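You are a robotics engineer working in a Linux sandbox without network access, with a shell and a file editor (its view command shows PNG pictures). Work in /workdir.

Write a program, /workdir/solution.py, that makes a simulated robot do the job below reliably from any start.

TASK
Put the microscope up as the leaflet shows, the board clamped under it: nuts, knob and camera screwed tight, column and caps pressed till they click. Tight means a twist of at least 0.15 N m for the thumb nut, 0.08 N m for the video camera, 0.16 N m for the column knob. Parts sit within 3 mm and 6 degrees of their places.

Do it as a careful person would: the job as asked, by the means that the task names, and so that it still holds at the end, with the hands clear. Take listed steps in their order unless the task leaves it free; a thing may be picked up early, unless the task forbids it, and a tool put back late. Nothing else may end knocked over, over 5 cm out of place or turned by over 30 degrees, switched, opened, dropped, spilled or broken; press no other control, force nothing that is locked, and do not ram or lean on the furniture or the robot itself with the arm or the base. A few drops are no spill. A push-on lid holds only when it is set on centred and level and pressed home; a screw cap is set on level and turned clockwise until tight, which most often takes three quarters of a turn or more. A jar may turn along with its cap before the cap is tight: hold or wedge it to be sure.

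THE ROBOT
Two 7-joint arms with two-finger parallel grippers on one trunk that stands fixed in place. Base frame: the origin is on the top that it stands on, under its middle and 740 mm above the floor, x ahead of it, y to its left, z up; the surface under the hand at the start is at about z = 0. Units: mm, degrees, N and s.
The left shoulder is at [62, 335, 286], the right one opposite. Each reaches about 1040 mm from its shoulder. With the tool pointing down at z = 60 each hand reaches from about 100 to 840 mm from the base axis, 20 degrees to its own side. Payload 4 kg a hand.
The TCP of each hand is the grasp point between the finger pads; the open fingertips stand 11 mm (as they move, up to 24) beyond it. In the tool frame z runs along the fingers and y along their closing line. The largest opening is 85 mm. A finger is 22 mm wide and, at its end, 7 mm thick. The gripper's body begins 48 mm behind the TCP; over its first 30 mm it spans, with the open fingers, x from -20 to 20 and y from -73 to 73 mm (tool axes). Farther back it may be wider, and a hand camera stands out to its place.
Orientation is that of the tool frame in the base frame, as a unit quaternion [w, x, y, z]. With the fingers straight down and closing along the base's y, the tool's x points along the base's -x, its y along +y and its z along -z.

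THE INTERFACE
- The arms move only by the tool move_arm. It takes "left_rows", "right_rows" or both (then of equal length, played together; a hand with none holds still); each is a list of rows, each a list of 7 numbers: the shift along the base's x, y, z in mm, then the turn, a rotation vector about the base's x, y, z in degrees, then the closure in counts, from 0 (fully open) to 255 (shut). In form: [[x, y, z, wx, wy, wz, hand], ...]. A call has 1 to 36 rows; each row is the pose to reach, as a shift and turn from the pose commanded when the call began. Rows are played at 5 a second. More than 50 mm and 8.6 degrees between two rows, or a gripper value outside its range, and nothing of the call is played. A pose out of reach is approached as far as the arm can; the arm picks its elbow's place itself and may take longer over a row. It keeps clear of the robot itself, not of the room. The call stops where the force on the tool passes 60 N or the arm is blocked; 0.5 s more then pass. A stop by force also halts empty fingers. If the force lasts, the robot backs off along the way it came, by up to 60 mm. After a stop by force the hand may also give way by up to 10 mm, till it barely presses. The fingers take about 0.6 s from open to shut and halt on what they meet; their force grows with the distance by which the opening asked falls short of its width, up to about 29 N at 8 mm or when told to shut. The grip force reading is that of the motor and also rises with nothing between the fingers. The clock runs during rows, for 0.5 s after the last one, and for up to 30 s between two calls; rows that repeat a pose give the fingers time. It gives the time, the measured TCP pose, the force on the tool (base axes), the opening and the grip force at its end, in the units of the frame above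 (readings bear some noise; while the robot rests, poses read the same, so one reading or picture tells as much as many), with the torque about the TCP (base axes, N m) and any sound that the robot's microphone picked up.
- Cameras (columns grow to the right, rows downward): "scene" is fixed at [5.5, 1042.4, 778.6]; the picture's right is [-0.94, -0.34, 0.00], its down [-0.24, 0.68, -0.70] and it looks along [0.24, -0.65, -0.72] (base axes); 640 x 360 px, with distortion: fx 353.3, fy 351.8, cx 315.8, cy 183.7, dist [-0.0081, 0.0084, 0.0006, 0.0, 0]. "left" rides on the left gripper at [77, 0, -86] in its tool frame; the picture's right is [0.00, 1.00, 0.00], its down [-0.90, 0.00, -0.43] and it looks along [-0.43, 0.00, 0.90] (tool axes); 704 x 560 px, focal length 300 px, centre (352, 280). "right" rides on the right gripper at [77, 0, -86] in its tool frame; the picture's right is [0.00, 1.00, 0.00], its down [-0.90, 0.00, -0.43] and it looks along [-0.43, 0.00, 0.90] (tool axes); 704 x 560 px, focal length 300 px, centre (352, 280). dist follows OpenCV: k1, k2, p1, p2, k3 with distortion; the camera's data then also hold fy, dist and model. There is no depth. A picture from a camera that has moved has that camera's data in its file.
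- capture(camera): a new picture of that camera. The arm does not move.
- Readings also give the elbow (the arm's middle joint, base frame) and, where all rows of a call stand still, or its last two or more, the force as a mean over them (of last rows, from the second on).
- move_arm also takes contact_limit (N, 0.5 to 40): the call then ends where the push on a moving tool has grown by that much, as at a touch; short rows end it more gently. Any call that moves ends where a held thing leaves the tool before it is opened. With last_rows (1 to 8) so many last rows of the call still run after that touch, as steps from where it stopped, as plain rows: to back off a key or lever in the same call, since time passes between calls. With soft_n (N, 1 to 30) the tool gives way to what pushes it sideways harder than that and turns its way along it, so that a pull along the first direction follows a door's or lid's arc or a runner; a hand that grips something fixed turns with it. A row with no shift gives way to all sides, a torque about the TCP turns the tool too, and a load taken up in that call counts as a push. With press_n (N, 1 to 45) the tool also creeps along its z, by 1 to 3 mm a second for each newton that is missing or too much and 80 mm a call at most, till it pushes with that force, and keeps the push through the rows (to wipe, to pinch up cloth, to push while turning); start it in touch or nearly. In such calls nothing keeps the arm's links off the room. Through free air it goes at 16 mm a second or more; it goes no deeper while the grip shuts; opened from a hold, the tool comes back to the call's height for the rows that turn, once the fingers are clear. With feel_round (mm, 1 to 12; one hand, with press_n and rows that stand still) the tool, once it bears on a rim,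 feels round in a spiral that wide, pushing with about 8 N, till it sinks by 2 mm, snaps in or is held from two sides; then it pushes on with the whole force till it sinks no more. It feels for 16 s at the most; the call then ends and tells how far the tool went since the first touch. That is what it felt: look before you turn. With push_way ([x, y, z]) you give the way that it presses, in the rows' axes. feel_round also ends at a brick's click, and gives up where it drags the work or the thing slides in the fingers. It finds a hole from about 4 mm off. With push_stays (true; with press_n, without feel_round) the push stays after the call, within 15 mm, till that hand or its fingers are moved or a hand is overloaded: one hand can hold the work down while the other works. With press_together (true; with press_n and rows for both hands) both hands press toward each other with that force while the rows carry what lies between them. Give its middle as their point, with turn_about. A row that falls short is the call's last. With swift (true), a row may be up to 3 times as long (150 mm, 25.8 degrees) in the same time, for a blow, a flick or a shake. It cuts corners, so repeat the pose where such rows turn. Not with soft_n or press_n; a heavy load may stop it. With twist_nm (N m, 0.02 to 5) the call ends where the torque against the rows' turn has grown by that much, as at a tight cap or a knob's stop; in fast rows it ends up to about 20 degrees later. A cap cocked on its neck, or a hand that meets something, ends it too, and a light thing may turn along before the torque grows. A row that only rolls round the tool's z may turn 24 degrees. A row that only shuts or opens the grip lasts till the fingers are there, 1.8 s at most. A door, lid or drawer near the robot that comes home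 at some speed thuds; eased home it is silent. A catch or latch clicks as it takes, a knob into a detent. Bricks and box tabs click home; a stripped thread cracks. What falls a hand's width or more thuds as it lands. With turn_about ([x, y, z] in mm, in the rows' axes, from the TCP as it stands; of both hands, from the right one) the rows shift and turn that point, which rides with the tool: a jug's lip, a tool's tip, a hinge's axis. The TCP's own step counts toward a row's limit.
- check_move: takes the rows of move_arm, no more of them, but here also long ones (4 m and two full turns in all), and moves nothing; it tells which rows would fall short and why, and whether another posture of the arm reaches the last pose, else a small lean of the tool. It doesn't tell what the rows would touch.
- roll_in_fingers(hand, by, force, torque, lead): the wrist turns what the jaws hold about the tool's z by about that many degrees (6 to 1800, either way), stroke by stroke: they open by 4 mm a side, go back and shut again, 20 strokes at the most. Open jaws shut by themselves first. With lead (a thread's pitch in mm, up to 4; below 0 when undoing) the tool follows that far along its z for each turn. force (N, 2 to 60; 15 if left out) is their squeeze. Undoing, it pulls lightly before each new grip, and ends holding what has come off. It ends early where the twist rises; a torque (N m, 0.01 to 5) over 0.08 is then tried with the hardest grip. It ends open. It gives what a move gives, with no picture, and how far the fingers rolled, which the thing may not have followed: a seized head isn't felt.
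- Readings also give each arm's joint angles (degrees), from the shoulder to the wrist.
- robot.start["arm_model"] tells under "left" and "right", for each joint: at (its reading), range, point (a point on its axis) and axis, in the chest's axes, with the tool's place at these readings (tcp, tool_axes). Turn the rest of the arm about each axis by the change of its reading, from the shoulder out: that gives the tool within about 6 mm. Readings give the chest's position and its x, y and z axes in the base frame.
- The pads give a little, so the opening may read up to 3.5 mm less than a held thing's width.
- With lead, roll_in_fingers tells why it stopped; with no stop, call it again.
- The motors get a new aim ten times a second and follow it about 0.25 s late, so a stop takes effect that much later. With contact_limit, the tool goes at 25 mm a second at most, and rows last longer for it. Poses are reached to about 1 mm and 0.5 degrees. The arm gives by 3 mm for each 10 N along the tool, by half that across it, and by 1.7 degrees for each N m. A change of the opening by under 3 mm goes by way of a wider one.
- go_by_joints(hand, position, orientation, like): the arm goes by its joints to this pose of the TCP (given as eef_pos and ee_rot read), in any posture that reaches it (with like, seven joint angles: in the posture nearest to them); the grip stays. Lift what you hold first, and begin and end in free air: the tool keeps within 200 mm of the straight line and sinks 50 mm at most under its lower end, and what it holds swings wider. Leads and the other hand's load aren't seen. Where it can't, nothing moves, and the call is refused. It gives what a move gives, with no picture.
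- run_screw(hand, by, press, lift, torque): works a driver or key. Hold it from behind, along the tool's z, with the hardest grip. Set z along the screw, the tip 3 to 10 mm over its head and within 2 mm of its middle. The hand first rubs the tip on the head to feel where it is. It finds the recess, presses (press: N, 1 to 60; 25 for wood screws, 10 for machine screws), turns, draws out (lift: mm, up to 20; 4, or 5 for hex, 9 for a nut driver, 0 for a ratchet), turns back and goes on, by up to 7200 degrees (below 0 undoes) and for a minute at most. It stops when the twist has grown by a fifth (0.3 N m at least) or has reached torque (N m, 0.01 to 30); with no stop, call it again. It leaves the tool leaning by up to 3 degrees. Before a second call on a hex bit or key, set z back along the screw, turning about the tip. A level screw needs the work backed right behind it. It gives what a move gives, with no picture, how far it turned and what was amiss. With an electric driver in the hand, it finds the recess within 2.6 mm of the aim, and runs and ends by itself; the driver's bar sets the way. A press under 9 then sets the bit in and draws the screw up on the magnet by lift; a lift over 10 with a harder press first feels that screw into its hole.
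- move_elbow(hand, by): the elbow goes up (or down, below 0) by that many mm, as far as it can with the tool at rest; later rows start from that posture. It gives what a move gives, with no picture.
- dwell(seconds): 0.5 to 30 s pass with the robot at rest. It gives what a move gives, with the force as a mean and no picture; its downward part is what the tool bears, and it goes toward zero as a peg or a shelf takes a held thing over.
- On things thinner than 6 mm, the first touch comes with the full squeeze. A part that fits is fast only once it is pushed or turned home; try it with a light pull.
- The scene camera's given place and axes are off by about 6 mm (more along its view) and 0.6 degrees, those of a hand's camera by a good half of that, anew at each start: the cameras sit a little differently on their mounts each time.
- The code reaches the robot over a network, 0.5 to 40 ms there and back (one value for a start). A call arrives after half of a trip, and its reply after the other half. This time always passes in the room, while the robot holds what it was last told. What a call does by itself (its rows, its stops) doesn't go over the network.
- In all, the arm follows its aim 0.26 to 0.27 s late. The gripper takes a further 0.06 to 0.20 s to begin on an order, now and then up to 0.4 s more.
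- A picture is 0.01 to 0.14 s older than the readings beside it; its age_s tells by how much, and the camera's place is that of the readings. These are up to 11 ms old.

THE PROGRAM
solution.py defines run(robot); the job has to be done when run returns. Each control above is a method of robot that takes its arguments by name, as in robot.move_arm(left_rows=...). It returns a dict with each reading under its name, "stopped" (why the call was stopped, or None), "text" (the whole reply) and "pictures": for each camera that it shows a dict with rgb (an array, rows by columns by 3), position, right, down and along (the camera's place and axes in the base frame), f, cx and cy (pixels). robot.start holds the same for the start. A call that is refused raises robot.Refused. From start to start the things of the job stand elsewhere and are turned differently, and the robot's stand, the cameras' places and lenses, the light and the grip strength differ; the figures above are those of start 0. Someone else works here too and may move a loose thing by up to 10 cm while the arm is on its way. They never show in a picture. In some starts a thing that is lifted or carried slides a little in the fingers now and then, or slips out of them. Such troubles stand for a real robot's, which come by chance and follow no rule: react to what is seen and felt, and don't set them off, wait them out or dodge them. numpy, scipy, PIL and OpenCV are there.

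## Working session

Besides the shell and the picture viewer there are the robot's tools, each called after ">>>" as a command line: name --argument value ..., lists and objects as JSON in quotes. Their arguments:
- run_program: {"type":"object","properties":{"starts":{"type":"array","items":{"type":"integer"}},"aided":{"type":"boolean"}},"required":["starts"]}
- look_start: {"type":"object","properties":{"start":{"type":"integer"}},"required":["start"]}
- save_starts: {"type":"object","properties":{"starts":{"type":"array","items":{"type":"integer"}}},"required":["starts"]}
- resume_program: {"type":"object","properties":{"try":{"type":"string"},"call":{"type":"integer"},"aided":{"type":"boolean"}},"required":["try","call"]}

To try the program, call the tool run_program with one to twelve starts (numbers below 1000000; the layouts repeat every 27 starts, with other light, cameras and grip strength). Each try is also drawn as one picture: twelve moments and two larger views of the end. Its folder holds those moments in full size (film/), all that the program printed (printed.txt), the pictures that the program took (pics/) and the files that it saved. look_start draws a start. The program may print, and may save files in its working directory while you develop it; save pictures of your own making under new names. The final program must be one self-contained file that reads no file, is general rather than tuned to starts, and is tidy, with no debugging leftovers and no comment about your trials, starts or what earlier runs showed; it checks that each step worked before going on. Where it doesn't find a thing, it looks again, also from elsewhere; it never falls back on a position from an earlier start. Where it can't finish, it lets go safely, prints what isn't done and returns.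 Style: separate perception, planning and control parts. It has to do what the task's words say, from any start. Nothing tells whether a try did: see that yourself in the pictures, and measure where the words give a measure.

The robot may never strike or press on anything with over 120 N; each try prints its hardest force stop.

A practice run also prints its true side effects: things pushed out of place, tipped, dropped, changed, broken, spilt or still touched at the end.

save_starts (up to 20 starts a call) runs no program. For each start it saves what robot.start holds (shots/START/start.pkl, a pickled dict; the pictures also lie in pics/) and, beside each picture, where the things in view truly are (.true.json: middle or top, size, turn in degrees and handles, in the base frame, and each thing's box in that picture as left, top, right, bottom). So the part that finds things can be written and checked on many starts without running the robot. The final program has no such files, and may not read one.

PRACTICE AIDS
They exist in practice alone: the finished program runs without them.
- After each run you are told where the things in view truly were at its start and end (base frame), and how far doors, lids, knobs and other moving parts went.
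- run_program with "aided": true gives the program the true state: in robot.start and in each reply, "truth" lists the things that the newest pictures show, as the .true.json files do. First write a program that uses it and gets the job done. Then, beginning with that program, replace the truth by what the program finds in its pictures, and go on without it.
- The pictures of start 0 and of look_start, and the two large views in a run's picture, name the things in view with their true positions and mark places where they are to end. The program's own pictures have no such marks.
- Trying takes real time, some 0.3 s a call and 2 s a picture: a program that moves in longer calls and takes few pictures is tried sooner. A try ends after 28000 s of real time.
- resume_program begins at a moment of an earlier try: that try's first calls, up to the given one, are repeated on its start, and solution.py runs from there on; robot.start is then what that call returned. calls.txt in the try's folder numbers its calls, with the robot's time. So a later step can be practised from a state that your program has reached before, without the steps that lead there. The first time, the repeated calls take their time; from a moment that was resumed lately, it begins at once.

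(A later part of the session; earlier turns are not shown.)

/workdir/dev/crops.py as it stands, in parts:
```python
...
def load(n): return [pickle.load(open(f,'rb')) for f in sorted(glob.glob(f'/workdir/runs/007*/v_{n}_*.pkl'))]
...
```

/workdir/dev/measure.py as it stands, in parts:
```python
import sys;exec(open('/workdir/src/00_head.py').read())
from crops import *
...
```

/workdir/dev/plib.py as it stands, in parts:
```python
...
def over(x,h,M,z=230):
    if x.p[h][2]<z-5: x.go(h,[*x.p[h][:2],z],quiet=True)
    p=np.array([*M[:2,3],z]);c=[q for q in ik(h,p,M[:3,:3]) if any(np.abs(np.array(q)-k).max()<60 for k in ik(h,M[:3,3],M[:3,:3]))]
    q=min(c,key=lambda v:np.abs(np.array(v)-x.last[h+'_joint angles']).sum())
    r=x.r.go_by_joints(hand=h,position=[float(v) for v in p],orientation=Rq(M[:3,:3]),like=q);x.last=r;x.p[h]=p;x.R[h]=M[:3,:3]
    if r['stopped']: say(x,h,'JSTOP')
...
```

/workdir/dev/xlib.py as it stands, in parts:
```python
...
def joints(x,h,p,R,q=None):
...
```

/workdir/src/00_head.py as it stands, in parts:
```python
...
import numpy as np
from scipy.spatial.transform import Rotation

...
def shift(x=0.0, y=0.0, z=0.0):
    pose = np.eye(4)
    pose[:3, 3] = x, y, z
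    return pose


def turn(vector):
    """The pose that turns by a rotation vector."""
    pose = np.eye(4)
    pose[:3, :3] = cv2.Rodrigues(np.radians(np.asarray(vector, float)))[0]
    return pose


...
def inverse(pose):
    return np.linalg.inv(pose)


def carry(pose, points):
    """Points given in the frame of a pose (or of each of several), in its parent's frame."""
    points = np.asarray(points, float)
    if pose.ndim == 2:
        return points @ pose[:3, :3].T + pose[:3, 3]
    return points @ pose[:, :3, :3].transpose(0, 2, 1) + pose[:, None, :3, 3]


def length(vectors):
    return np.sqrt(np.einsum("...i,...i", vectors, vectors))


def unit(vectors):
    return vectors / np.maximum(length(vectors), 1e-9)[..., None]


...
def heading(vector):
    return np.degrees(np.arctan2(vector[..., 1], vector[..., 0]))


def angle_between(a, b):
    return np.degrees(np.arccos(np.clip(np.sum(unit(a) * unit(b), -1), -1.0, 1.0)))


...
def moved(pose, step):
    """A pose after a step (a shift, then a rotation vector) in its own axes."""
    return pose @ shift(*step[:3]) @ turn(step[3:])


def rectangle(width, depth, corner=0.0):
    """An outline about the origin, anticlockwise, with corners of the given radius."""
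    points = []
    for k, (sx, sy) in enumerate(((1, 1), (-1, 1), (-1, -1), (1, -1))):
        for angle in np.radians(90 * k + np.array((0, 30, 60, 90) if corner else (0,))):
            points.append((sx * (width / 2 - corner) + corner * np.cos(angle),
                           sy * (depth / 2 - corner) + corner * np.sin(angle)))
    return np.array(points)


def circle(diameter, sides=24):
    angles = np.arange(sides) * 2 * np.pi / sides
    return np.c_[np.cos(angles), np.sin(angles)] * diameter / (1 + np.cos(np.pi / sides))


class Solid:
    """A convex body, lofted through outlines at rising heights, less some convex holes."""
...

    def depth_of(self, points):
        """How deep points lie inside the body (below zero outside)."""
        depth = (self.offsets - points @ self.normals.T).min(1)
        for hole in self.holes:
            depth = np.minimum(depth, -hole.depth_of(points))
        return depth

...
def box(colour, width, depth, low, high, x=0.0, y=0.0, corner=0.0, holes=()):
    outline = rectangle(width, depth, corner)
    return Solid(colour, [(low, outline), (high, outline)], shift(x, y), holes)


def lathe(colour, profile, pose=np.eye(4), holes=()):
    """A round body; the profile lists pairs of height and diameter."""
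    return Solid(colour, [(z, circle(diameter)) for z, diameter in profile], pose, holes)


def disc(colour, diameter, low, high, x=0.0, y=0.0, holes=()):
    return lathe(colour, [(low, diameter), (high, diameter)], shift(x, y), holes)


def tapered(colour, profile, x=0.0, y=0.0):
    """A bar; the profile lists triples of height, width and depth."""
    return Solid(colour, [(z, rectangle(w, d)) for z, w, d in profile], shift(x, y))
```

```bash
cd /workdir
python - <<'EOF'
s=open('/workdir/src/00_head.py').read()
s=s.replace("from scipy.spatial.transform import Rotation","from scipy.spatial import ConvexHull, cKDTree\nfrom scipy.spatial.transform import Rotation")
s=s.replace('''def rectangle(width''','''def spin(angles, axis=2):
    """Poses that turn by each of the angles about one of the frame's axes."""
    angles = np.radians(np.asarray(angles, float))
    poses = np.tile(np.eye(4), angles.shape + (1, 1))
    a, b = (axis + 1) % 3, (axis + 2) % 3
    poses[..., a, a] = poses[..., b, b] = np.cos(angles)
    poses[..., b, a] = np.sin(angles)
    poses[..., a, b] = -np.sin(angles)
    return poses


def lattice(*axes):
    return np.stack(np.meshgrid(*axes, indexing="ij"), -1).reshape(-1, len(axes))


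def between(start, end, spacing):
    """Points from one place to another, both included."""
    start, end = np.asarray(start, float), np.asarray(end, float)
    return np.linspace(start, end, int(np.ceil(length(end - start) / spacing)) + 1)


def thinned(points, spacing):
    """The indices of one point in each cell of a grid."""
    cells = np.floor(points / spacing).astype(np.int64)
    return np.unique(cells @ 4096 ** np.arange(points.shape[1]), return_index=True)[1]


def rectangle(width''')
s=s.replace('''    def depth_of(self''','''    def skin(self, spacing):
        """Points all over the surface, and the outward normal at each."""
        quads = [(below[k - 1], below[k], above[k - 1], above[k], normals[k - 1])
                 for below, above, normals in zip(self.rings, self.rings[1:], self.sides)
                 for k in range(len(normals))]
        for ring, normal in zip(self.rings[[0, -1]], self.normals[-2:]):
            quads += [(ring[k - 1], ring[k], ring.mean(0), ring.mean(0), normal)
                      for k in range(len(ring))]
        points, normals = [], []
        for a, b, c, d, normal in quads:
            across = int(max(length(b - a), length(d - c)) / spacing) + 2
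            along = int(max(length(c - a), length(d - b)) / spacing) + 2
            patch = np.linspace(np.linspace(a, b, across), np.linspace(c, d, across), along)
            points.append(patch.reshape(-1, 3))
            normals.append(np.tile(normal, (across * along, 1)))
        points, normals = np.concatenate(points), np.concatenate(normals)
        kept = self.depth_of(points - 0.05 * normals) > -0.03
        return points[kept], normals[kept]

    def depth_of(self''')
s+='''

def rod(colour, start, end, diameter):
    way = np.subtract(end, start)
    lean = unit(np.cross(Z, way)) * angle_between(Z, way)
    return lathe(colour, [(0, diameter), (length(way), diameter)], shift(*start) @ turn(lean))
'''
open('/workdir/src/00_head.py','w').write(s)
EOF
cat > src/15_arm.py <<'EOF'


# ======================================================================================
# The robot's build
# ======================================================================================

HANDS = ("left", "right")
SIDE = {"left": 1.0, "right": -1.0}
OTHER = {"left": "right", "right": "left"}
SHOULDER = {hand: np.array([60.0, 330.0 * SIDE[hand], 285.9]) for hand in HANDS}
UPPER_ARM, FOREARM, WRIST_TO_TCP = 420.8, 314.4, 309.5
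JOINT_LOW = np.array([-175.0, -126.0, -175.0, 2.0, -175.0, -117.0, -175.0])
JOINT_HIGH = np.array([175.0, 126.0, 175.0, 145.0, 175.0, 117.0, 175.0])
WIDE_OPEN = 85.2
PAD_WIDTH, PAD_LENGTH, PAD_THICKNESS = 22.0, 38.0, 7.5
DOWN = np.diag([-1.0, 1.0, -1.0, 1.0])


def fingertip(opening):
    """How far the fingertips stand beyond the TCP; they swing forward as they close."""
    return np.sqrt(57.15 ** 2 - (opening / 2 - 4.8) ** 2) - 32.6


def chain(hand, joints):
    """The elbow, the wrist and the tool's pose for each row of joint angles."""
    q, side = np.asarray(joints, float).T, SIDE[hand]
    elbow = (shift(*SHOULDER[hand]) @ spin(-side * q[0]) @ spin(q[1], 1)
             @ shift(0, 11.6 * side, UPPER_ARM))
    wrist = elbow @ spin(side * q[2]) @ spin(q[3], 1) @ shift(0, -12.9 * side, FOREARM)
    tool = wrist @ spin(side * q[4]) @ spin(q[5], 1) @ spin(side * q[6] + 180)
    return elbow[..., :3, 3], wrist[..., :3, 3], tool @ shift(z=WRIST_TO_TCP)


def postures(hand, tools):
    """The two sets of joint angles, elbow up, that reach each tool pose; limits aren't heeded."""
    side = SIDE[hand]
    wrist = tools[..., :3, 3] - tools[..., :3, 2] * WRIST_TO_TCP - SHOULDER[hand]
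    cosine = (length(wrist) ** 2 - UPPER_ARM ** 2 - FOREARM ** 2) / (2 * UPPER_ARM * FOREARM)
    bend = np.arccos(np.clip(cosine, -1.0, 1.0))
    lean = (np.arctan2(length(wrist[..., :2]), wrist[..., 2])
            - np.arctan2(FOREARM * np.sin(bend), UPPER_ARM + FOREARM * np.cos(bend)))
    swing, lean, bend = heading(wrist), np.degrees(lean), np.degrees(bend)
    rest = spin(-lean - bend, 1) @ spin(-swing) @ tools @ spin(180)
    answers = []
    for flip in (1, -1):
        twist = heading(flip * rest[..., :2, 2])
        pitch = flip * np.degrees(np.arccos(np.clip(rest[..., 2, 2], -1.0, 1.0)))
        roll = heading(flip * rest[..., 2, :2] * (-1, 1))
        answers.append(np.stack([-side * swing, lean, 0 * lean, bend, side * twist, pitch,
                                 side * roll], -1))
    return np.stack(answers, -2)


def posture_near(hand, tools, joints):
    """Of the two postures for each tool pose, the one that is nearer to the given joints."""
    first, second = np.moveaxis(postures(hand, tools), -2, 0)
    nearer = np.abs(first - joints).sum(-1) <= np.abs(second - joints).sum(-1)
    return np.where(nearer[..., None], first, second)


def slack(joints):
    """How far each joint is from its nearer limit."""
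    return np.minimum(joints - JOINT_LOW, JOINT_HIGH - joints)


def finger_link(start, end, width, thickness):
    """A bar between two points in the tool's y-z plane."""
    way = np.subtract(end, start)
    outline = rectangle(width, thickness)
    pose = shift(0, *start) @ spin(heading(way) - 90, 0)
    return Solid("dark", [(-thickness / 2, outline), (length(way) + thickness / 2, outline)], pose)


@lru_cache(maxsize=128)
def gripper_solids(opening):
    tip, solids = fingertip(opening), [box("dark", 44, 76, -100, -62)]
    for side in (1, -1):
        inner, outer = (side * (opening / 2 + 8), tip - 44), (side * (opening / 2 + 26), tip - 51)
        solids += [box("dark", PAD_WIDTH, PAD_THICKNESS, tip - PAD_LENGTH, tip,
                       y=side * (opening + PAD_THICKNESS) / 2),
                   finger_link(outer, (side * (opening / 2 + 10), tip - 30), 15, 13),
                   finger_link((side * 12.7, -76.5), inner, 39, 13),
                   finger_link((side * 50, -84), outer, 27, 18)]
    return solids


def balls_in(solid):
    """Balls (a middle and a radius in each row) that fill a solid."""
    radius = solid.half.min()
    axes = [np.linspace(radius - half, half - radius, int(np.ceil(half / radius - 0.1)))
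            for half in solid.half]
    middles = carry(solid.middle, lattice(*axes))
    return np.c_[middles, np.full(len(middles), radius + 1.0)]


@lru_cache(maxsize=128)
def hand_balls(opening):
    """The gripper, its camera and the wrist as balls in the tool frame."""
    body = [(0, 0, z, 48) for z in range(-150, -320, -32)] + [(0, 0, -116, 43), (0, 0, -310, 60)]
    camera = [(82, 0, -97, 31), (52, 0, -118, 22), (55, 22, -165, 31), (55, -22, -165, 31)]
    return np.vstack([balls_in(solid) for solid in gripper_solids(opening)] + [body, camera])


def arm_balls(hand, joints):
    """The middles of balls along the upper arm and the forearm, for each row of joints."""
    elbow, wrist, _ = chain(hand, joints)
    upper = np.linspace(0.6 * SHOULDER[hand] + 0.4 * elbow, elbow, 5, axis=-2)
    return np.concatenate([upper, np.linspace(elbow, wrist, 7, axis=-2)[..., 1:-1, :]], -2)


ARM_RADIUS = 56.0


def whole_arm_balls(hand, joints, opening):
    """An arm from its shoulder to its fingertips as balls."""
    links = np.vstack([arm_balls(hand, joints),
                       between(SHOULDER[hand], chain(hand, joints)[0], 60)[:3]])
    balls = hand_balls(round(opening))
    return np.vstack([np.c_[links, np.full(len(links), ARM_RADIUS)],
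                      np.c_[carry(chain(hand, joints)[2], balls[:, :3]), balls[:, 3]]])
EOF
cat > dev/lib.py <<'EOF'
import glob,pickle,time,sys,os,json
for _f in sorted(glob.glob('/workdir/src/[0-9]*.py')): exec(compile(open(_f).read(),_f,'exec'))
np.set_printoptions(precision=2,suppress=True,linewidth=170)
def tile(ims,cols):
    H=max(i.shape[0] for i in ims);W=max(i.shape[1] for i in ims)
    ims=[np.pad(i,((0,H-i.shape[0]),(0,W-i.shape[1]),(0,0))) for i in ims]
    while len(ims)%cols: ims.append(ims[0]*0)
    return np.vstack([np.hstack(ims[i:i+cols]) for i in range(0,len(ims),cols)])
EOF
cat > /tmp/t.py <<'EOF'
exec(open('/workdir/dev/lib.py').read())
C=np.eye(4);C[:3,:3]=np.array([[0,1,0],[-.9,0,-.43],[-.43,0,.9]]).T/[1,.9974,.9974];C[:3,3]=77,0,-86
ims=[]
for f,o in(('runs/009_start7/pics/000_left.png',85),('runs/009_start7/pics/033_left.png',50),('runs/009_start7/pics/023_left.png',24),('runs/010_start7/pics/188_right.png',0),('runs/010_start7/pics/191_right.png',55),('shots/3/pics/000_left.png',85)):
    im=cv2.imread('/workdir/'+f);im=(255*(im/255)**.55).astype(np.uint8)
    for s in gripper_solids(o)[:5]:
        for e in s.edges:
            c=carry(inverse(C),e[:2]);u=(c[:,:2]/c[:,2:]*300+[351.5,279.5]).round().astype(int)
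            cv2.line(im,tuple(u[0].tolist()),tuple(u[1].tolist()),(0,255,0),1)
    ims.append(im[290:])
cv2.imwrite('/workdir/view/a.png',tile(ims,2));print(len(hand_balls(40)))
q=[25.5, 13.0, 61.9, 92.7, -11.6, 81.2, -142.4];T=chain('left',q)[2];print(T,postures('left',T),chain('left',postures('left',T))[2][:,:3,3])
EOF
python /tmp/t.py
```

```text
110
[[ -1.     0.     0.   404.54]
 [  0.     1.     0.   479.05]
 [ -0.     0.    -1.   336.15]
 [  0.     0.     0.     1.  ]] [[ -23.39    8.97    0.     91.27   -0.     79.68 -156.57]
 [ -23.39    8.97    0.     91.27  180.    -79.68   23.43]] [[405.06 477.86 336.15]
 [405.06 477.86 336.15]]
```

View /workdir/view/a.png

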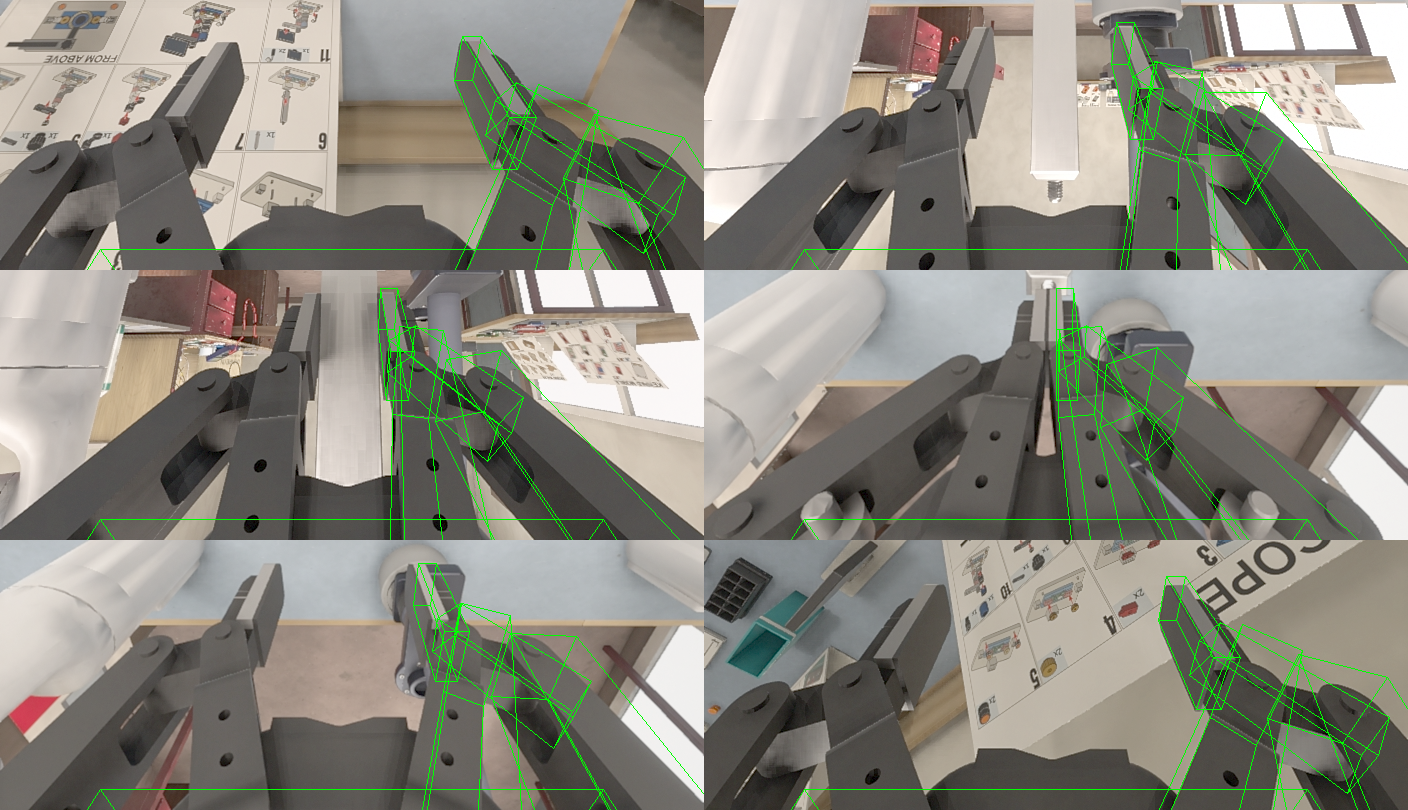

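```bash
cd /workdir && sed -i 's/\[box("dark", 44, 76, -100, -62)\]/[box("dark", 40, 56, -100, -51)]/' src/15_arm.py && cat > src/10_kit.py <<'EOF'


# ======================================================================================
# The kit: shapes of the parts and the leaflet's steps
# ======================================================================================

@dataclass(frozen=True)
class Grip:
    """Two opposite faces by which a part can be held; they face along its x (0) or y (1)."""
    axis: int
    width: float
    breadth: float
    low: float
    high: float
    x: float = 0.0
    y: float = 0.0


@dataclass(eq=False)
class Kind:
    """A sort of thing. Its frame has z up and the origin at the bottom, as it sits when fitted."""
    name: str
    solids: list
    grips: tuple = ()
    symmetry: int = 1               # how many turns about z leave it the same
    finger_floor: float = 1.0       # when it is in its place, fingertips stay above this height
    found_at: float = 0.0           # the height of the stand on which it is laid out
    found_lying: bool = False

    @cached_property
    def corners(self):
        return np.concatenate([solid.rings.reshape(-1, 3) for solid in self.solids])

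    @cached_property
    def centre(self):
        """The centre of gravity."""
        low, high = self.corners.min(0), self.corners.max(0)
        points = low + (high - low) * lattice(*[np.arange(0.02, 1, 0.04)] * 3)
        return points[self.contains(points)].mean(0)

    @cached_property
    def radius(self):
        return length(self.corners - self.centre).max()

    @cached_property
    def likenesses(self):
        return spin(np.arange(self.symmetry) * 360 / self.symmetry)

    def contains(self, points, without=None):
        return np.any([np.zeros(len(points), bool)]
                      + [solid.depth_of(points) > 0 for solid in self.solids
                         if solid is not without], 0)

    @cached_property
    def edges(self):
        """Samples along the edges: each a point, the edge's direction and its faces' normals."""
        spacing, samples = max(1.2, self.radius / 40), []
        for solid in self.solids:
            start, end, first, second = solid.edges.transpose(1, 0, 2)
            counts = np.maximum(1, np.round(length(end - start) / spacing).astype(int))
            share = np.concatenate([(np.arange(count) + 0.5) / count for count in counts])
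            start, end, first, second = np.repeat(solid.edges, counts, 0).transpose(1, 0, 2)
            points = start + (end - start) * share[:, None]
            outer, one, other = (self.contains(points + 0.15 * way, without=solid)
                                 for way in (first + second, first - second, second - first))
            real = np.where(outer, one != other, ~one & ~other)
            samples.append(np.stack([points, unit(end - start), first, second], 1)[real])
        return np.concatenate(samples)

    @cached_property
    def skin(self):
        """Points on the outer surface, their normals and their colours."""
        spacing = max(2.5, self.radius / 25)
        patches = [solid.skin(spacing) for solid in self.solids]
        points, normals = (np.concatenate(part) for part in zip(*patches))
        colours = np.repeat([solid.colour for solid in self.solids], [len(p) for p, _ in patches])
        bare = np.flatnonzero(~self.contains(points + 0.1 * normals))
        kept = bare[thinned(points[bare] + 0.4 * spacing * normals[bare], 0.7 * spacing)]
        return points[kept], normals[kept], colours[kept]

    @cached_property
    def rests(self):
        """The different poses in which it can lie on a level surface at height zero."""
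        hull, rests = ConvexHull(self.corners), []
        for corners, plane in zip(self.corners[hull.simplices], hull.equations):
            down, sides = plane[:3], np.roll(corners, -1, 0) - corners
            inward = unit(np.cross(sides, self.centre - corners)) @ down
            alike = self.likenesses[:, :3, :3] @ -down
            if ((inward.min() > -0.02 or inward.max() < 0.02)
                    and all(angle_between(alike, rest[2, :3]).min() > 12 for rest in rests)):
                axis = unit(np.cross(down, -Z)) if abs(down[2]) < 0.9999 else X
                rests.append(shift(z=-plane[3]) @ turn(axis * angle_between(down, -Z)))
        return rests

    @cached_property
    def usual_rests(self):
        if self.found_lying:
            return [rest for rest in self.rests if abs(rest[2, 1]) > 0.95]
        return [shift(z=self.found_at)]


ROUND = 24


def sleeve(colour, height, width=36, x=0.0, holes=()):
    """A block that slides over the column."""
    return box(colour, width, 28, 0, height, x=x, corner=3,
               holes=[box(colour, 24.6, 16.6, 0, height), *holes])


def socket(width, depth, low, high, x, y):
    """A socket with a chamfered mouth for a bar of the given section."""
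    hole = tapered("pale", [(low, width + 0.6, depth + 0.6), (high - 3, width + 0.6, depth + 0.6),
                            (high, width + 4, depth + 4)], x, y)
    return box("pale", width + 8.8, depth + 8.8, low, high, x, y, holes=[hole])


def ring_on_sleeve(name, colour, height, outside, inside, thickness):
    solids = [sleeve(colour, height), box(colour, 18, 56 - inside / 2 - 2, 0, thickness,
                                          y=-41 + inside / 4),
              disc(colour, outside, 0, thickness, y=-70,
                   holes=[disc(colour, inside, 0, thickness, y=-70)])]
    link = 56 - outside / 2
    return Kind(name, solids, (Grip(0, 18, link - 4, 0, thickness, y=-14 - link / 2),
                               Grip(0, 36, 22, 0, height), Grip(1, 28, 30, thickness + 1, height)))


def screen_solids(low):
    return [box("dark", 40, 10, low, low + 16), box("dark", 128, 14, low + 16, low + 96),
            box("glass", 116, 0.4, low + 22, low + 90, y=-7)]


BOTH = (1, -1)
FOOT = Kind("foot", [
    box("pale", 200, 150, 2, 14, corner=10), socket(24, 16, 14, 38.5, 0, 55),
    *(socket(12, 12, 14, 30.5, 85 * side, -15) for side in BOTH),
    *(lathe("metal", [(14, 6), (38.5, 6), (40, 4)], shift(42 * side, -15)) for side in BOTH),
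    *(disc("metal", 5.5, 14, 22.5, 72.5 * side, -57) for side in BOTH)])
STAGE = Kind("stage plate", [
    box("blue", 116, 54, 0, 8, holes=[disc("blue", 7.2, 0, 8, 42 * side) for side in BOTH]),
    *(box("blue", 24, 2.5, 8, 11, 44 * x, 10 * y) for x in BOTH for y in BOTH)],
    (Grip(1, 54, 60, 0, 8),), symmetry=2)
BOARD = Kind("logic board", [
    box("green", 52, 28, 0, 4), box("metal", 16, 17.6, 4, 5, -11, 3.2)],
    (Grip(1, 28, 36, 0, 4), Grip(0, 52, 24, 0, 4)), finger_floor=0.4, found_at=12)
CLAMP = Kind("board clamp", [
    box("red", 26, 16, 0, 10, holes=[disc("red", 7.3, 0, 10)]), box("red", 7, 8, 4.5, 10, -16.5)],
    (Grip(1, 16, 26, 0, 10),), finger_floor=4.3)
NUT = Kind("thumb nut", [
    disc("brass", 14, 0, 3), disc("brass", 24.3, 3, 12.5, holes=[disc("brass", 6, 3, 12.5)])],
    (Grip(1, 24.3, 2, 3, 12.5),), symmetry=ROUND, finger_floor=2.5)
CAP = Kind("dimmer cap", [disc("dark", 21.6, 0, 15), disc("orange", 16.5, 15, 16)],
           (Grip(1, 21.6, 2, 0, 15),), symmetry=ROUND, finger_floor=3.5)
COLUMN = Kind("column", [
    tapered("metal", [(0, 21, 13), (2, 24, 16), (149.5, 24, 16), (153, 19.6, 11.6)]),
    box("metal", 36, 15.8, 24.3, 30), disc("metal", 7.8, 153, 162)],
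    (Grip(0, 24, 16, 45, 120), Grip(1, 16, 24, 60, 140)), symmetry=2, finger_floor=32,
    found_lying=True)
SPACER = Kind("column spacer", [sleeve("red", 24)],
              (Grip(0, 36, 22, 0, 24), Grip(1, 28, 30, 0, 24)), symmetry=2, finger_floor=3)
RING_LIGHT = ring_on_sleeve("ring light", "pale", 24, 58, 38, 10)
LENS_ARM = ring_on_sleeve("lens arm", "dark", 30, 46, 30.6, 14)
BRACKET = Kind("screen bracket", [sleeve("grey", 20, 134, 49, [box("grey", 41, 10.8, 0, 20, 88)])],
               (Grip(1, 28, 80, 0, 20, x=50),), finger_floor=3)
KNOB = Kind("column knob", [disc("dark", 19.5, 0, 11), disc("dark", 31.5, 11, 23)],
            (Grip(1, 31.7, 2, 11, 23),), symmetry=ROUND, finger_floor=8)
LENS = Kind("zoom lens", [
    disc("dark", 30, 0, 32), disc("dark", 40, 32, 70.5), disc("metal", 24, 70.5, 75.7),
    disc("glass", 17.5, 75.7, 76)], (Grip(1, 40, 2, 33, 70),), symmetry=ROUND, finger_floor=36)
VIDEO = Kind("video camera", [
    disc("metal", 38, 0, 5), disc("blue", 40.5, 5, 40), disc("dark", 28, 40, 40.3)],
    (Grip(1, 41.4, 2, 5, 39),), symmetry=ROUND, finger_floor=10)
SCREEN = Kind("screen", screen_solids(0), (Grip(1, 14, 128, 20, 96),), finger_floor=25)
LAMP = Kind("side lamp", [
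    tapered("dark", [(0, 10, 10), (1.5, 12, 12), (38, 12, 12)]), disc("metal", 4.8, 38, 58.5),
    rod("metal", (0, 0, 58), (-6.6, 0, 68.4), 4.8),
    lathe("metal", [(0, 9), (5, 18), (20, 18)], shift(-11.3, 0, 68.5) @ turn(Y * -120))],
    (Grip(0, 12, 12, 19, 38), Grip(1, 12, 12, 19, 38)), finger_floor=19, found_lying=True)

RACK_SOCKETS = (-115, -175)
RACK = Kind("rack", [box("pale", 280, 56, 0, 4, x=-70, corner=5), box("pale", 50, 20, 4, 21),
                     *(socket(12, 12, 4, 21, x, 0) for x in RACK_SOCKETS)])
SCREEN_IN_RACK = shift(z=7)
FULL_RACK = Kind("screen in its rack", RACK.solids + screen_solids(SCREEN_IN_RACK[2, 3]))
BOARD_STAND = Kind("board stand", [box("pale", 70, 50, 0, 4, corner=5),
                                   box("pale", 36, 16, 4, 12)])
LEAFLET = Kind("leaflet", [Solid("paper", [(x, np.array([(0, 0), (190, 0), (160, 266)]))
                                           for x in (-223, 223)], spin(90) @ spin(90, 0))])
ROBOT_STAND = Kind("robot's stand", [
    disc("grey", 98, 0, 87), box("dark", 190, 47, 87, 106, x=-20),
    rod("grey", (-5, 0, 100), (-185, 0, 770), 42),
    *(disc("pale", 98, 0, 335, 60, 330 * side) for side in BOTH)])

LAID_OUT = {LEAFLET: 2, FOOT: 1, FULL_RACK: 1, STAGE: 1, COLUMN: 1, BRACKET: 1, RING_LIGHT: 1,
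            LENS_ARM: 1, BOARD: 1, LENS: 1, VIDEO: 1, LAMP: 2, SPACER: 2, CLAMP: 2, KNOB: 1,
            NUT: 2, CAP: 2}


@dataclass(frozen=True)
class Thread:
    run: float              # how far the part sinks from the thread's start until it is tight
    turns: float
    twist: float            # N m, with a margin over what counts as tight
    press: float = 0.0      # N, to wedge a counterpart that would otherwise turn along


@dataclass(frozen=True, eq=False)
class Step:
    """A part goes straight down into a place on its host."""
    name: str
    kind: Kind
    host: Kind
    place: np.ndarray       # in the host's frame; for a screwed part, the start of its thread
    travel: float           # from where part and host can first meet down to the place
    clicks: bool = False
    thread: Thread = None


def on_column(name, kind, height):
    return Step(name, kind, COLUMN, shift(z=height), 162 - height)


def pair(kind, x, y, z, travel, **fastening):
    return [Step(f"{side} {kind.name}", kind, FOOT, shift(sign * x, y, z) @ spin(90 - 90 * sign),
                 travel, **fastening) for side, sign in (("right", 1), ("left", -1))]


STEPS = [
    Step("stage plate", STAGE, FOOT, shift(0, -15, 14), 26),
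    Step("logic board", BOARD, STAGE, shift(z=8), 4),
    *pair(CLAMP, 42, -15, 22, 18),
    *pair(NUT, 42, -15, 38, 2, thread=Thread(6, 6, 0.25)),
    *pair(CAP, 72.5, -57, 14, 9, clicks=True),
    Step("column", COLUMN, FOOT, shift(0, 55, 14), 24.5, clicks=True),
    on_column("lower spacer", SPACER, 30),
    on_column("ring light", RING_LIGHT, 54),
    on_column("lens arm", LENS_ARM, 78),
    on_column("upper spacer", SPACER, 108),
    on_column("screen bracket", BRACKET, 132),
    Step("column knob", KNOB, COLUMN, shift(z=159.5), 2.5, thread=Thread(7, 6, 0.27)),
    Step("zoom lens", LENS, LENS_ARM, shift(0, -70, -18), 32),
    Step("video camera", VIDEO, LENS, shift(z=74.5), 1.5, thread=Thread(3.5, 3, 0.13, press=20)),
    Step("screen", SCREEN, BRACKET, shift(88, 0, 4), 16),
    *pair(LAMP, 85, -15, 14, 16.5),
]
EOF
cat > /tmp/t.py <<'EOF'
exec(open('/workdir/dev/lib.py').read())
for k in list(LAID_OUT)+[SCREEN,RACK,ROBOT_STAND]:
    t=time.time();print(k.name,k.centre,'%.0f'%k.radius,len(k.edges),len(k.skin[0]),len(k.usual_rests),[tuple(r[2,:3].round(1).tolist()) for r in k.rests] if k.grips else '','%.2f'%(time.time()-t))
EOF
python /tmp/t.py
```

```text
leaflet [  0.   116.49  88.09] 289 398 3581 1  0.00
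foot [-0.    2.48  9.25] 123 1852 5530 1  0.07
screen in its rack [-26.39  -0.    41.83] 190 872 1973 1  0.03
stage plate [-0.   -0.    4.04] 64 1084 4312 1 [(0.0, 0.0, 1.0), (1.0, 0.0, 0.0), (0.0, -1.0, 0.0), (0.0, 0.0, -1.0)] 0.03
column [-0.   -0.   76.22] 86 616 1594 1 [(0.0, -1.0, 0.0), (-1.0, 0.0, -0.1), (0.0, 0.0, 1.0), (0.0, 0.0, -1.0)] 0.02
screen bracket [50.51 -0.   10.  ] 70 840 2528 1 [(0.0, -1.0, 0.0), (1.0, 0.0, 0.0), (0.0, 1.0, 0.0), (0.0, 0.0, 1.0), (-1.0, 0.0, 0.0), (0.0, 0.0, -1.0)] 0.01
ring light [ -0.   -36.75   7.59] 63 1278 2700 1 [(0.0, 0.2, -1.0), (0.0, -1.0, 0.0), (-1.0, -0.1, 0.0), (1.0, -0.1, -0.0), (-0.1, 1.0, -0.0), (0.0, 0.0, 1.0), (0.1, 1.0, 0.0)] 0.03
lens arm [ -0.   -30.75  10.89] 63 1463 2625 1 [(0.0, 0.2, -1.0), (-1.0, -0.1, 0.0), (0.0, -1.0, 0.0), (1.0, -0.1, 0.0), (0.0, 0.0, 1.0)] 0.02
logic board [-0.56  0.14  2.12] 30 392 1093 1 [(0.0, 0.0, 1.0), (-1.0, 0.0, 0.0), (0.0, 1.0, 0.0), (0.0, -1.0, 0.0), (1.0, 0.0, 0.0), (-0.0, 0.0, -1.0)] 0.01
zoom lens [-0. -0. 41.] 44 2112 2956 1 [(-1.0, 0.1, -0.0), (0.3, 0.4, -0.8), (0.0, 0.0, 1.0), (0.0, 0.0, -1.0)] 0.04
video camera [-0.   -0.   20.41] 28 1344 2096 1 [(-1.0, 0.1, -0.0), (0.0, 0.0, -1.0), (0.0, 0.0, 1.0)] 0.03
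side lamp [-8.95 -0.   39.32] 42 1497 1113 2 [(-0.0, -1.0, 0.0), (0.9, 0.0, 0.4), (-1.0, 0.0, -0.2), (-0.0, 1.0, 0.0)] 0.03
column spacer [ 0. -0. 12.] 25 736 988 1 [(1.0, 0.0, 0.0), (0.0, 1.0, 0.0), (0.0, 0.0, 1.0), (0.0, 0.0, -1.0)] 0.01
board clamp [-1.46 -0.    5.16] 20 470 596 1 [(0.0, 0.0, 1.0), (0.0, -1.0, 0.0), (-1.0, 0.0, 0.0), (0.0, 1.0, 0.0), (0.0, 0.0, -1.0), (1.0, 0.0, 0.0)] 0.01
column knob [ 0.   -0.   14.04] 18 696 980 1 [(0.6, 0.8, -0.0), (0.0, 0.0, -1.0), (-0.3, 0.8, 0.5), (0.0, 0.0, 1.0)] 0.02
thumb nut [-0.   -0.    7.13] 13 720 584 1 [(-1.0, -0.1, 0.0), (0.0, 0.0, -1.0), (0.0, 0.0, 1.0)] 0.02
dimmer cap [-0.   -0.    7.76] 13 504 652 1 [(-0.1, 1.0, -0.0), (0.0, 0.0, 1.0), (0.0, 0.0, -1.0)] 0.02
screen [-0.  -0.1 54. ] 77 794 3966 1 [(0.0, -1.0, 0.0), (0.3, 0.0, 0.9), (1.0, 0.0, 0.0), (0.0, 0.0, -1.0), (-1.0, 0.0, 0.0), (0.0, 0.0, 1.0), (-0.3, 0.0, 0.9), (0.0, 1.0, 0.0)] 0.01
rack [-67.14  -0.     4.87] 145 748 2110 1  0.02
robot's stand [ 31.2  -0.  194.5] 617 2503 1300 1  0.03
```

```bash
cd /workdir && sed -i 's/spacing = max(2.5, self.radius \/ 25)/spacing = np.clip(self.radius \/ 25, 2.5, 8.0)/' src/10_kit.py && cat > src/20_views.py <<'EOF'


# ======================================================================================
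# Perception
# ======================================================================================

@dataclass(eq=False)
class Thing:
    kind: Kind
    pose: np.ndarray

    @property
    def centre(self):
        return carry(self.pose, self.kind.centre)

    @property
    def points(self):
        return carry(self.pose, self.kind.skin[0])

    def hides(self, eye, points):
        back = inverse(self.pose)
        rays = (points - eye) @ back[:3, :3].T
        return np.any([solid.hides(carry(back, eye), rays) for solid in self.kind.solids], 0)


@dataclass(eq=False)
class Camera:
    """What has been learnt about one camera."""
    error: np.ndarray = field(default_factory=lambda: np.zeros(7))  # shift, turn, focus in %
    table_colour: np.ndarray = None
    calibrated: bool = False


def tint(log_colours):
    return log_colours - log_colours.mean(-1, keepdims=True)


class View:
    """A picture with its camera's place, its edges and the parts that the robot covers."""

    def __init__(self, picture, camera):
        self.camera, self.rgb = camera, np.ascontiguousarray(picture["rgb"], np.uint8)
        self.given = shift(*picture["position"])
        axes = np.array([picture["right"], picture["down"], picture["along"]]).T
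        self.given[:3, :3] = Rotation.from_matrix(axes).as_matrix()
        self.given_focus = np.array([picture["f"], picture.get("fy", picture["f"])])
        self.middle = np.array([picture["cx"], picture["cy"]]) - 0.5
        self.free = np.zeros(self.rgb.shape[:2], np.uint8)
        self.free[3:-3, 3:-3] = 1
        if "dist" in picture:
            lens = np.diag([*self.given_focus, 1.0])
            lens[:2, 2] = self.middle
            self.rgb, self.free = (cv2.undistort(image, lens, np.array(picture["dist"], float))
                                   for image in (self.rgb, self.free))
        self.edges, self.smooth = self.edge_maps()
        self.table, self.table_colour = np.zeros_like(self.smooth), camera.table_colour

    @property
    def pose(self):
        return moved(self.given, self.camera.error[:6])

    @property
    def eye(self):
        return self.pose[:3, 3]

    @property
    def focus(self):
        return self.given_focus * (1 + self.camera.error[6] / 100)

    def log_colours(self):
        return cv2.log(cv2.GaussianBlur(self.rgb.astype(np.float32), (0, 0), 0.8) + 12)

    def edge_maps(self):
        """Each pixel's edge (strength times cosine and sine of twice the normal's angle), and
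        where the picture is smooth."""
        image = self.log_colours()
        across, down = (cv2.Sobel(image, -1, *order, scale=1 / 8) for order in ((1, 0), (0, 1)))
        doubled = np.dstack([cv2.transform(product, np.full((1, 3), 1 / 3))
                             for product in (across * across - down * down, 2 * across * down)])
        doubled = cv2.GaussianBlur(doubled, (0, 0), 0.8)
        energy = cv2.magnitude(doubled[..., 0], doubled[..., 1]) + 1e-9
        strength = np.clip((np.sqrt(energy) - 0.012) / 0.03, 0, 1)
        return (doubled * (127 * strength / energy)[..., None]).astype(np.int8), strength < 0.1

    def project(self, points):
        local = carry(inverse(self.pose), points)
        pixels = local[..., :2] / np.maximum(local[..., 2:], 1.0) * self.focus + self.middle
        return np.clip(pixels, -9000, 9000)

    def rays(self, pixels):
        return np.c_[(pixels - self.middle) / self.focus, np.ones(len(pixels))] @ self.pose[:3, :3].T

    def on_level(self, pixels, height=0.0):
        """Where the pixels' rays meet a level plane; far away for those that miss it."""
        rays, eye = self.rays(pixels), self.eye
        return eye + rays * ((height - eye[2]) / np.minimum(rays[:, 2], -1e-3))[:, None]

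    def at(self, image, pixels):
        columns = np.clip(pixels[..., 0] + 0.5, 0, image.shape[1] - 1).astype(int)
        return image[np.clip(pixels[..., 1] + 0.5, 0, image.shape[0] - 1).astype(int), columns]

    def shows(self, points):
        return self.at(self.free, self.project(points)) > 0

    def cover(self, corners, border=1):
        """Leaves out the part of the picture that a convex body covers."""
        outline = cv2.convexHull(self.project(corners).round().astype(np.int32))
        cv2.fillConvexPoly(self.free, outline, 0)
        cv2.polylines(self.free, [outline], True, 0, border)

    def cover_balls(self, balls):
        pose = self.pose
        for *middle, radius in balls:
            way = middle - pose[:3, 3]
            if way @ pose[:3, 2] > radius:
                first = unit(np.cross(way, pose[:3, 0]))
                axes = np.array([first, unit(np.cross(way, first))])
                self.cover(middle + circle(2.1 * radius, 12) @ axes)

    def find_table(self):
        """Marks the smooth patches that have the table's tint.

        A camera learns that tint from the table just ahead of the robot's own stand."""
        patches = cv2.erode(self.smooth * self.free, np.ones((3, 3), np.uint8))
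        count, labels = cv2.connectedComponents(patches, connectivity=4)
        pixels = 3 * np.argwhere(labels[::3, ::3] > 0)[:, ::-1]
        colours, places = self.at(self.log_colours(), pixels), self.on_level(pixels)
        if self.camera.table_colour is None:
            ahead = colours[(np.abs(places[:, :2] - (230, 0)) < (170, 300)).all(1)]
            if len(ahead) < 100:
                return
            blueness = ahead[:, 2] - ahead[:, 0]
            self.camera.table_colour = np.median(ahead[blueness >= np.median(blueness)], 0)
        off = colours - self.camera.table_colour
        alike = (length(tint(off)) < 0.075) & (np.abs(off.mean(1)) < 0.8) & (length(places) < 1800)
        owners = self.at(labels, pixels)
        hits = np.bincount(owners, alike, count)
        is_table = (hits > 0.3 * np.bincount(owners, minlength=count)) & (hits > 12)
        self.table = is_table[labels]
        enough = is_table[owners].sum() > 500
        self.table_colour = (np.median(colours[is_table[owners]], 0) if enough
                             else self.camera.table_colour)

    def table_points(self):
        broad = cv2.morphologyEx(self.table.view(np.uint8), cv2.MORPH_OPEN, np.ones((7, 7)))
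        points = self.on_level(3 * np.argwhere(broad[::3, ::3])[:, ::-1])
        points = points[length(points - self.eye) < 2.2 * self.eye[2], :2]
        return points[thinned(points, 8.0)]


def find_wall(table_points):
    """The normal and the distance of the table's far edge, and the distance of its near one."""
    normals = spin(np.arange(-80, 80, 0.5))[:, :2, 0]
    near, far = np.percentile(table_points @ normals.T, (0.15, 99.85), axis=0)
    best = np.argmin(far - near)
    return np.append(normals[best], 0.0), far[best], near[best]
EOF
cat > dev/wall0.py <<'EOF'
exec(open('/workdir/dev/lib.py').read())
ims=[]
for s in range(27):
    st=pickle.load(open(f'/workdir/shots/{s}/start.pkl','rb'));vs=[]
    for n,p in st['pictures'].items():
        v=View(p,Camera())
        for h in HANDS:
            b=whole_arm_balls(h,st[h+'_joint angles'],85)
            v.cover_balls(b[:13] if h==n else b)
            if h==n:
                for so in gripper_solids(85): v.cover(carry(chain(h,st[h+'_joint angles'])[2],so.rings.reshape(-1,3)),20)
        for so in ROBOT_STAND.solids:
            c=so.rings.reshape(-1,3)
            if (carry(inverse(v.pose),c)[:,2]>5).all(): v.cover(c)
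        v.find_table();vs.append(v)
        if n=='scene': sv=v;d=p.get('dist')
    P=np.concatenate([v.table_points() for v in vs]);n,far,near=find_wall(P);n2,far2,near2=find_wall(sv.table_points())
    print(s,'%.1f %.0f %.0f | %.1f %.0f %.0f'%(heading(n),far,near,heading(n2),far2,near2),[None if v.camera.table_colour is None else tuple(np.exp(v.camera.table_colour).astype(int).tolist()) for v in vs],d and d[0])
    im=sv.rgb[:,:,::-1].copy();im[sv.table,1]=200;im[sv.free==0]//=2
    for d in(far,near):
        for q in sv.project(n*d+np.cross(n,Z)*np.linspace(-1200,1200,150)[:,None]): cv2.circle(im,(int(q[0]),int(q[1])),2,(0,0,255),-1)
    ims.append(cv2.resize(im,None,fx=.55,fy=.55,interpolation=cv2.INTER_AREA))
cv2.imwrite('/workdir/view/a.png',tile(ims,5))
EOF
python dev/wall0.py
```

```text
Traceback (most recent call last):
  File "/workdir/dev/wall0.py", line 18, in <module>
    print(s,'%.1f %.0f %.0f | %.1f %.0f %.0f'%(heading(n),far,near,heading(n2),far2,near2),[None if v.camera.table_colour is None else tuple(np.exp(v.camera.table_colour).astype(int).tolist()) for v in vs],d and d[0])
                                                                                                                                                                                                              ^^^^^^^^^^
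ValueError: The truth value of an array with more than one element is ambiguous. Use a.any() or a.all()
```

View /workdir/view/a.png

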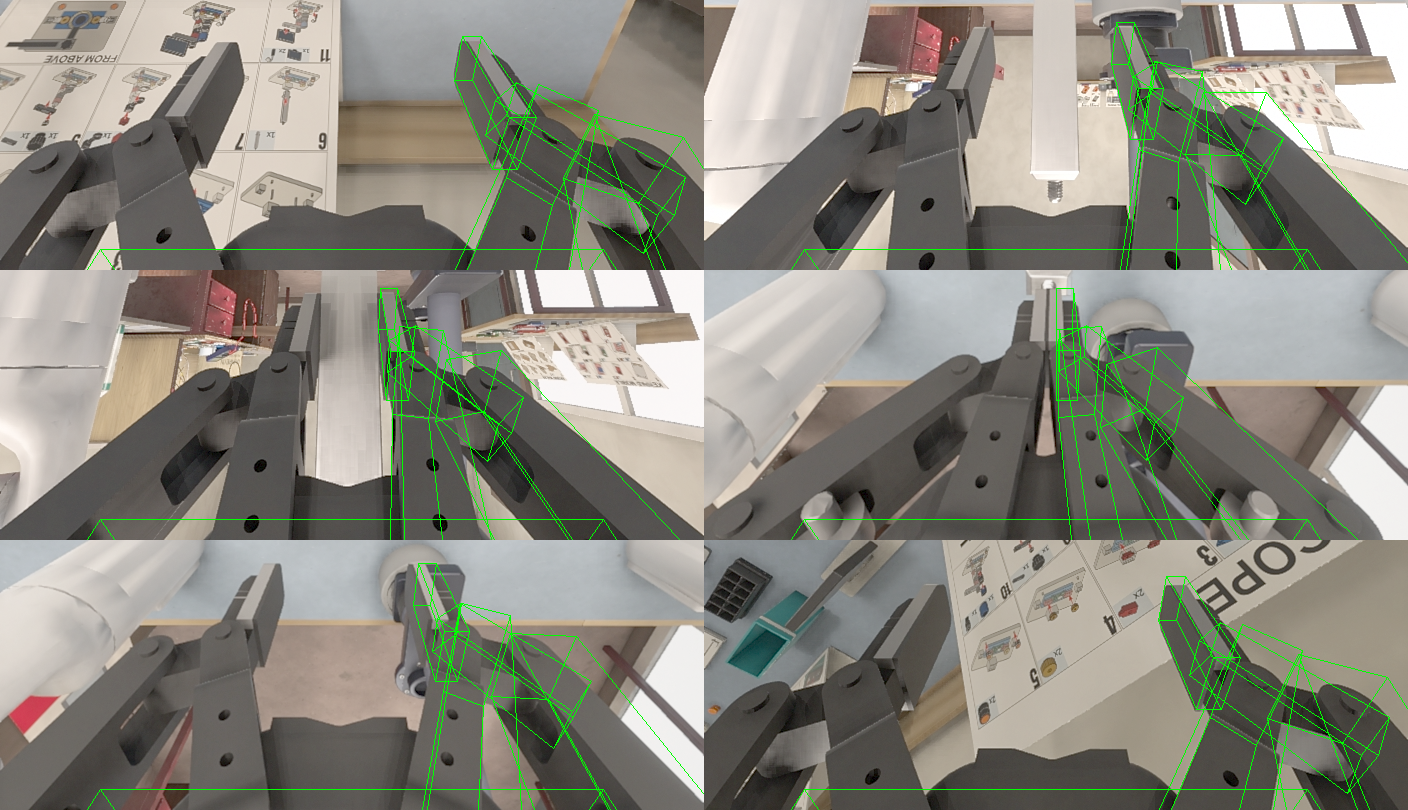

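```bash
cd /workdir && sed -i 's/,d and d\[0\])/,None if d is None else d[0])/' dev/wall0.py && python dev/wall0.py
```

```text
0 1.0 693 -68 | -21.5 365 -331 [(124, 133, 142), (163, 172, 184), (151, 159, 170)] -0.0081
1 -25.0 830 -501 | -29.0 709 -541 [(146, 156, 159), (138, 150, 153), (174, 182, 183)] -0.0081
2 0.5 689 -79 | 1.0 663 -85 [(140, 144, 146), (168, 168, 165), (150, 158, 164)] -0.0081
3 44.5 529 -221 | 45.0 522 -218 [(122, 137, 145), (135, 151, 160), (102, 109, 112)] -0.0081
4 55.5 1116 -140 | 65.5 903 -147 [(117, 125, 131), (134, 138, 141), (132, 145, 153)] -0.0081
5 -0.5 676 -76 | -1.5 651 -86 [(161, 170, 176), (139, 146, 151), (143, 152, 158)] -0.0081
6 0.5 695 -71 | 4.0 633 -88 [(128, 143, 152), (124, 131, 136), (119, 128, 136)] -0.0081
7 0.0 675 -68 | 0.0 678 -69 [(144, 153, 164), (147, 154, 159), (166, 172, 177)] -0.0081
8 0.0 692 -77 | -7.5 595 -84 [(143, 158, 162), (153, 165, 166), (153, 169, 177)] -0.0081
9 44.0 541 -220 | 45.5 513 -234 [(130, 141, 149), (156, 165, 172), (150, 161, 171)] -0.0081
10 -18.5 856 -200 | -19.0 864 -212 [(145, 154, 161), (117, 131, 140), (129, 142, 154)] -0.0081
11 -64.0 1380 -309 | -66.0 1375 -328 [(105, 113, 116), (102, 108, 108), (133, 143, 145)] -0.0081
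12 59.5 950 -247 | 68.0 803 -269 [(153, 159, 158), (179, 181, 172), (155, 170, 173)] -0.0081
13 30.5 798 -130 | 33.5 752 -139 [(142, 150, 154), (155, 158, 159), (148, 154, 157)] -0.0081
14 19.5 1124 -86 | 19.5 1124 -86 [(139, 148, 151), (150, 171, 183), (154, 167, 174)] -0.0081
15 -23.5 683 -289 | -23.5 680 -297 [(134, 140, 143), (122, 128, 133), (159, 155, 151)] -0.0081
16 -1.0 656 -111 | -1.0 629 -113 [(144, 162, 172), (145, 155, 158), (173, 185, 193)] -0.0081
17 1.0 683 -76 | 1.0 658 -78 [(123, 134, 139), (124, 130, 131), (143, 153, 152)] -0.0081
18 -58.5 900 -486 | -58.5 901 -483 [(123, 125, 127), (147, 156, 158), (220, 202, 179)] -0.0081
19 40.5 582 -155 | 40.5 592 -121 [(135, 150, 165), (141, 155, 172), (118, 128, 143)] -0.0081Traceback (most recent call last):
  File "/workdir/dev/wall0.py", line 17, in <module>
    P=np.concatenate([v.table_points() for v in vs]);n,far,near=find_wall(P);n2,far2,near2=find_wall(sv.table_points())
                                                                                           ~~~~~~~~~^^^^^^^^^^^^^^^^^^^
  File "/workdir/src/20_views.py", line 154, in find_wall
    near, far = np.percentile(table_points @ normals.T, (0.15, 99.85), axis=0)
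                ~~~~~~~~~~~~~^^^^^^^^^^^^^^^^^^^^^^^^^^^^^^^^^^^^^^^^^^^^^^^^^
    return _quantile_unchecked(
        a, q, axis, out, overwrite_input, method, keepdims, weights)
    return _ureduce(a,
                    func=_quantile_ureduce_func,
    ...<5 lines>...
                    overwrite_input=overwrite_input,
                    method=method)
    r = func(a, **kwargs)
    result = _quantile(arr,
                       quantiles=q,
    ...<2 lines>...
                       out=out,
                       weights=wgt)
    slices_having_nans = np.isnan(arr[-1, ...])
                                  ~~~^^^^^^^^^
IndexError: index -1 is out of bounds for axis 0 with size 0
```

```bash
cd /workdir && sed -i 's/n2,far2,near2=find_wall(sv.table_points())/n2,far2,near2=n,far,near/; s/^    print(s,/    if s>19: print(s,/' dev/wall0.py && python dev/wall0.py
```

```text
20 -0.5 699 171 | -0.5 699 171 [None, (137, 151, 162), (179, 188, 199)] -0.0081
21 44.0 546 -212 | 44.0 546 -212 [(127, 138, 146), (152, 159, 167), (151, 163, 171)] -0.0081
22 3.0 684 -122 | 3.0 684 -122 [(140, 150, 160), (140, 151, 162), (147, 158, 169)] -0.0081
23 -1.0 635 -135 | -1.0 635 -135 [(132, 149, 160), (153, 168, 179), (132, 148, 157)] -0.0081
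24 -0.5 690 194 | -0.5 690 194 [None, (165, 147, 141), (137, 154, 173)] -0.0081
25 0.0 689 -67 | 0.0 689 -67 [(146, 158, 170), (126, 134, 139), (125, 134, 143)] -0.0081
26 0.0 680 -76 | 0.0 680 -76 [(146, 148, 151), (135, 141, 148), (132, 137, 138)] -0.0081
```

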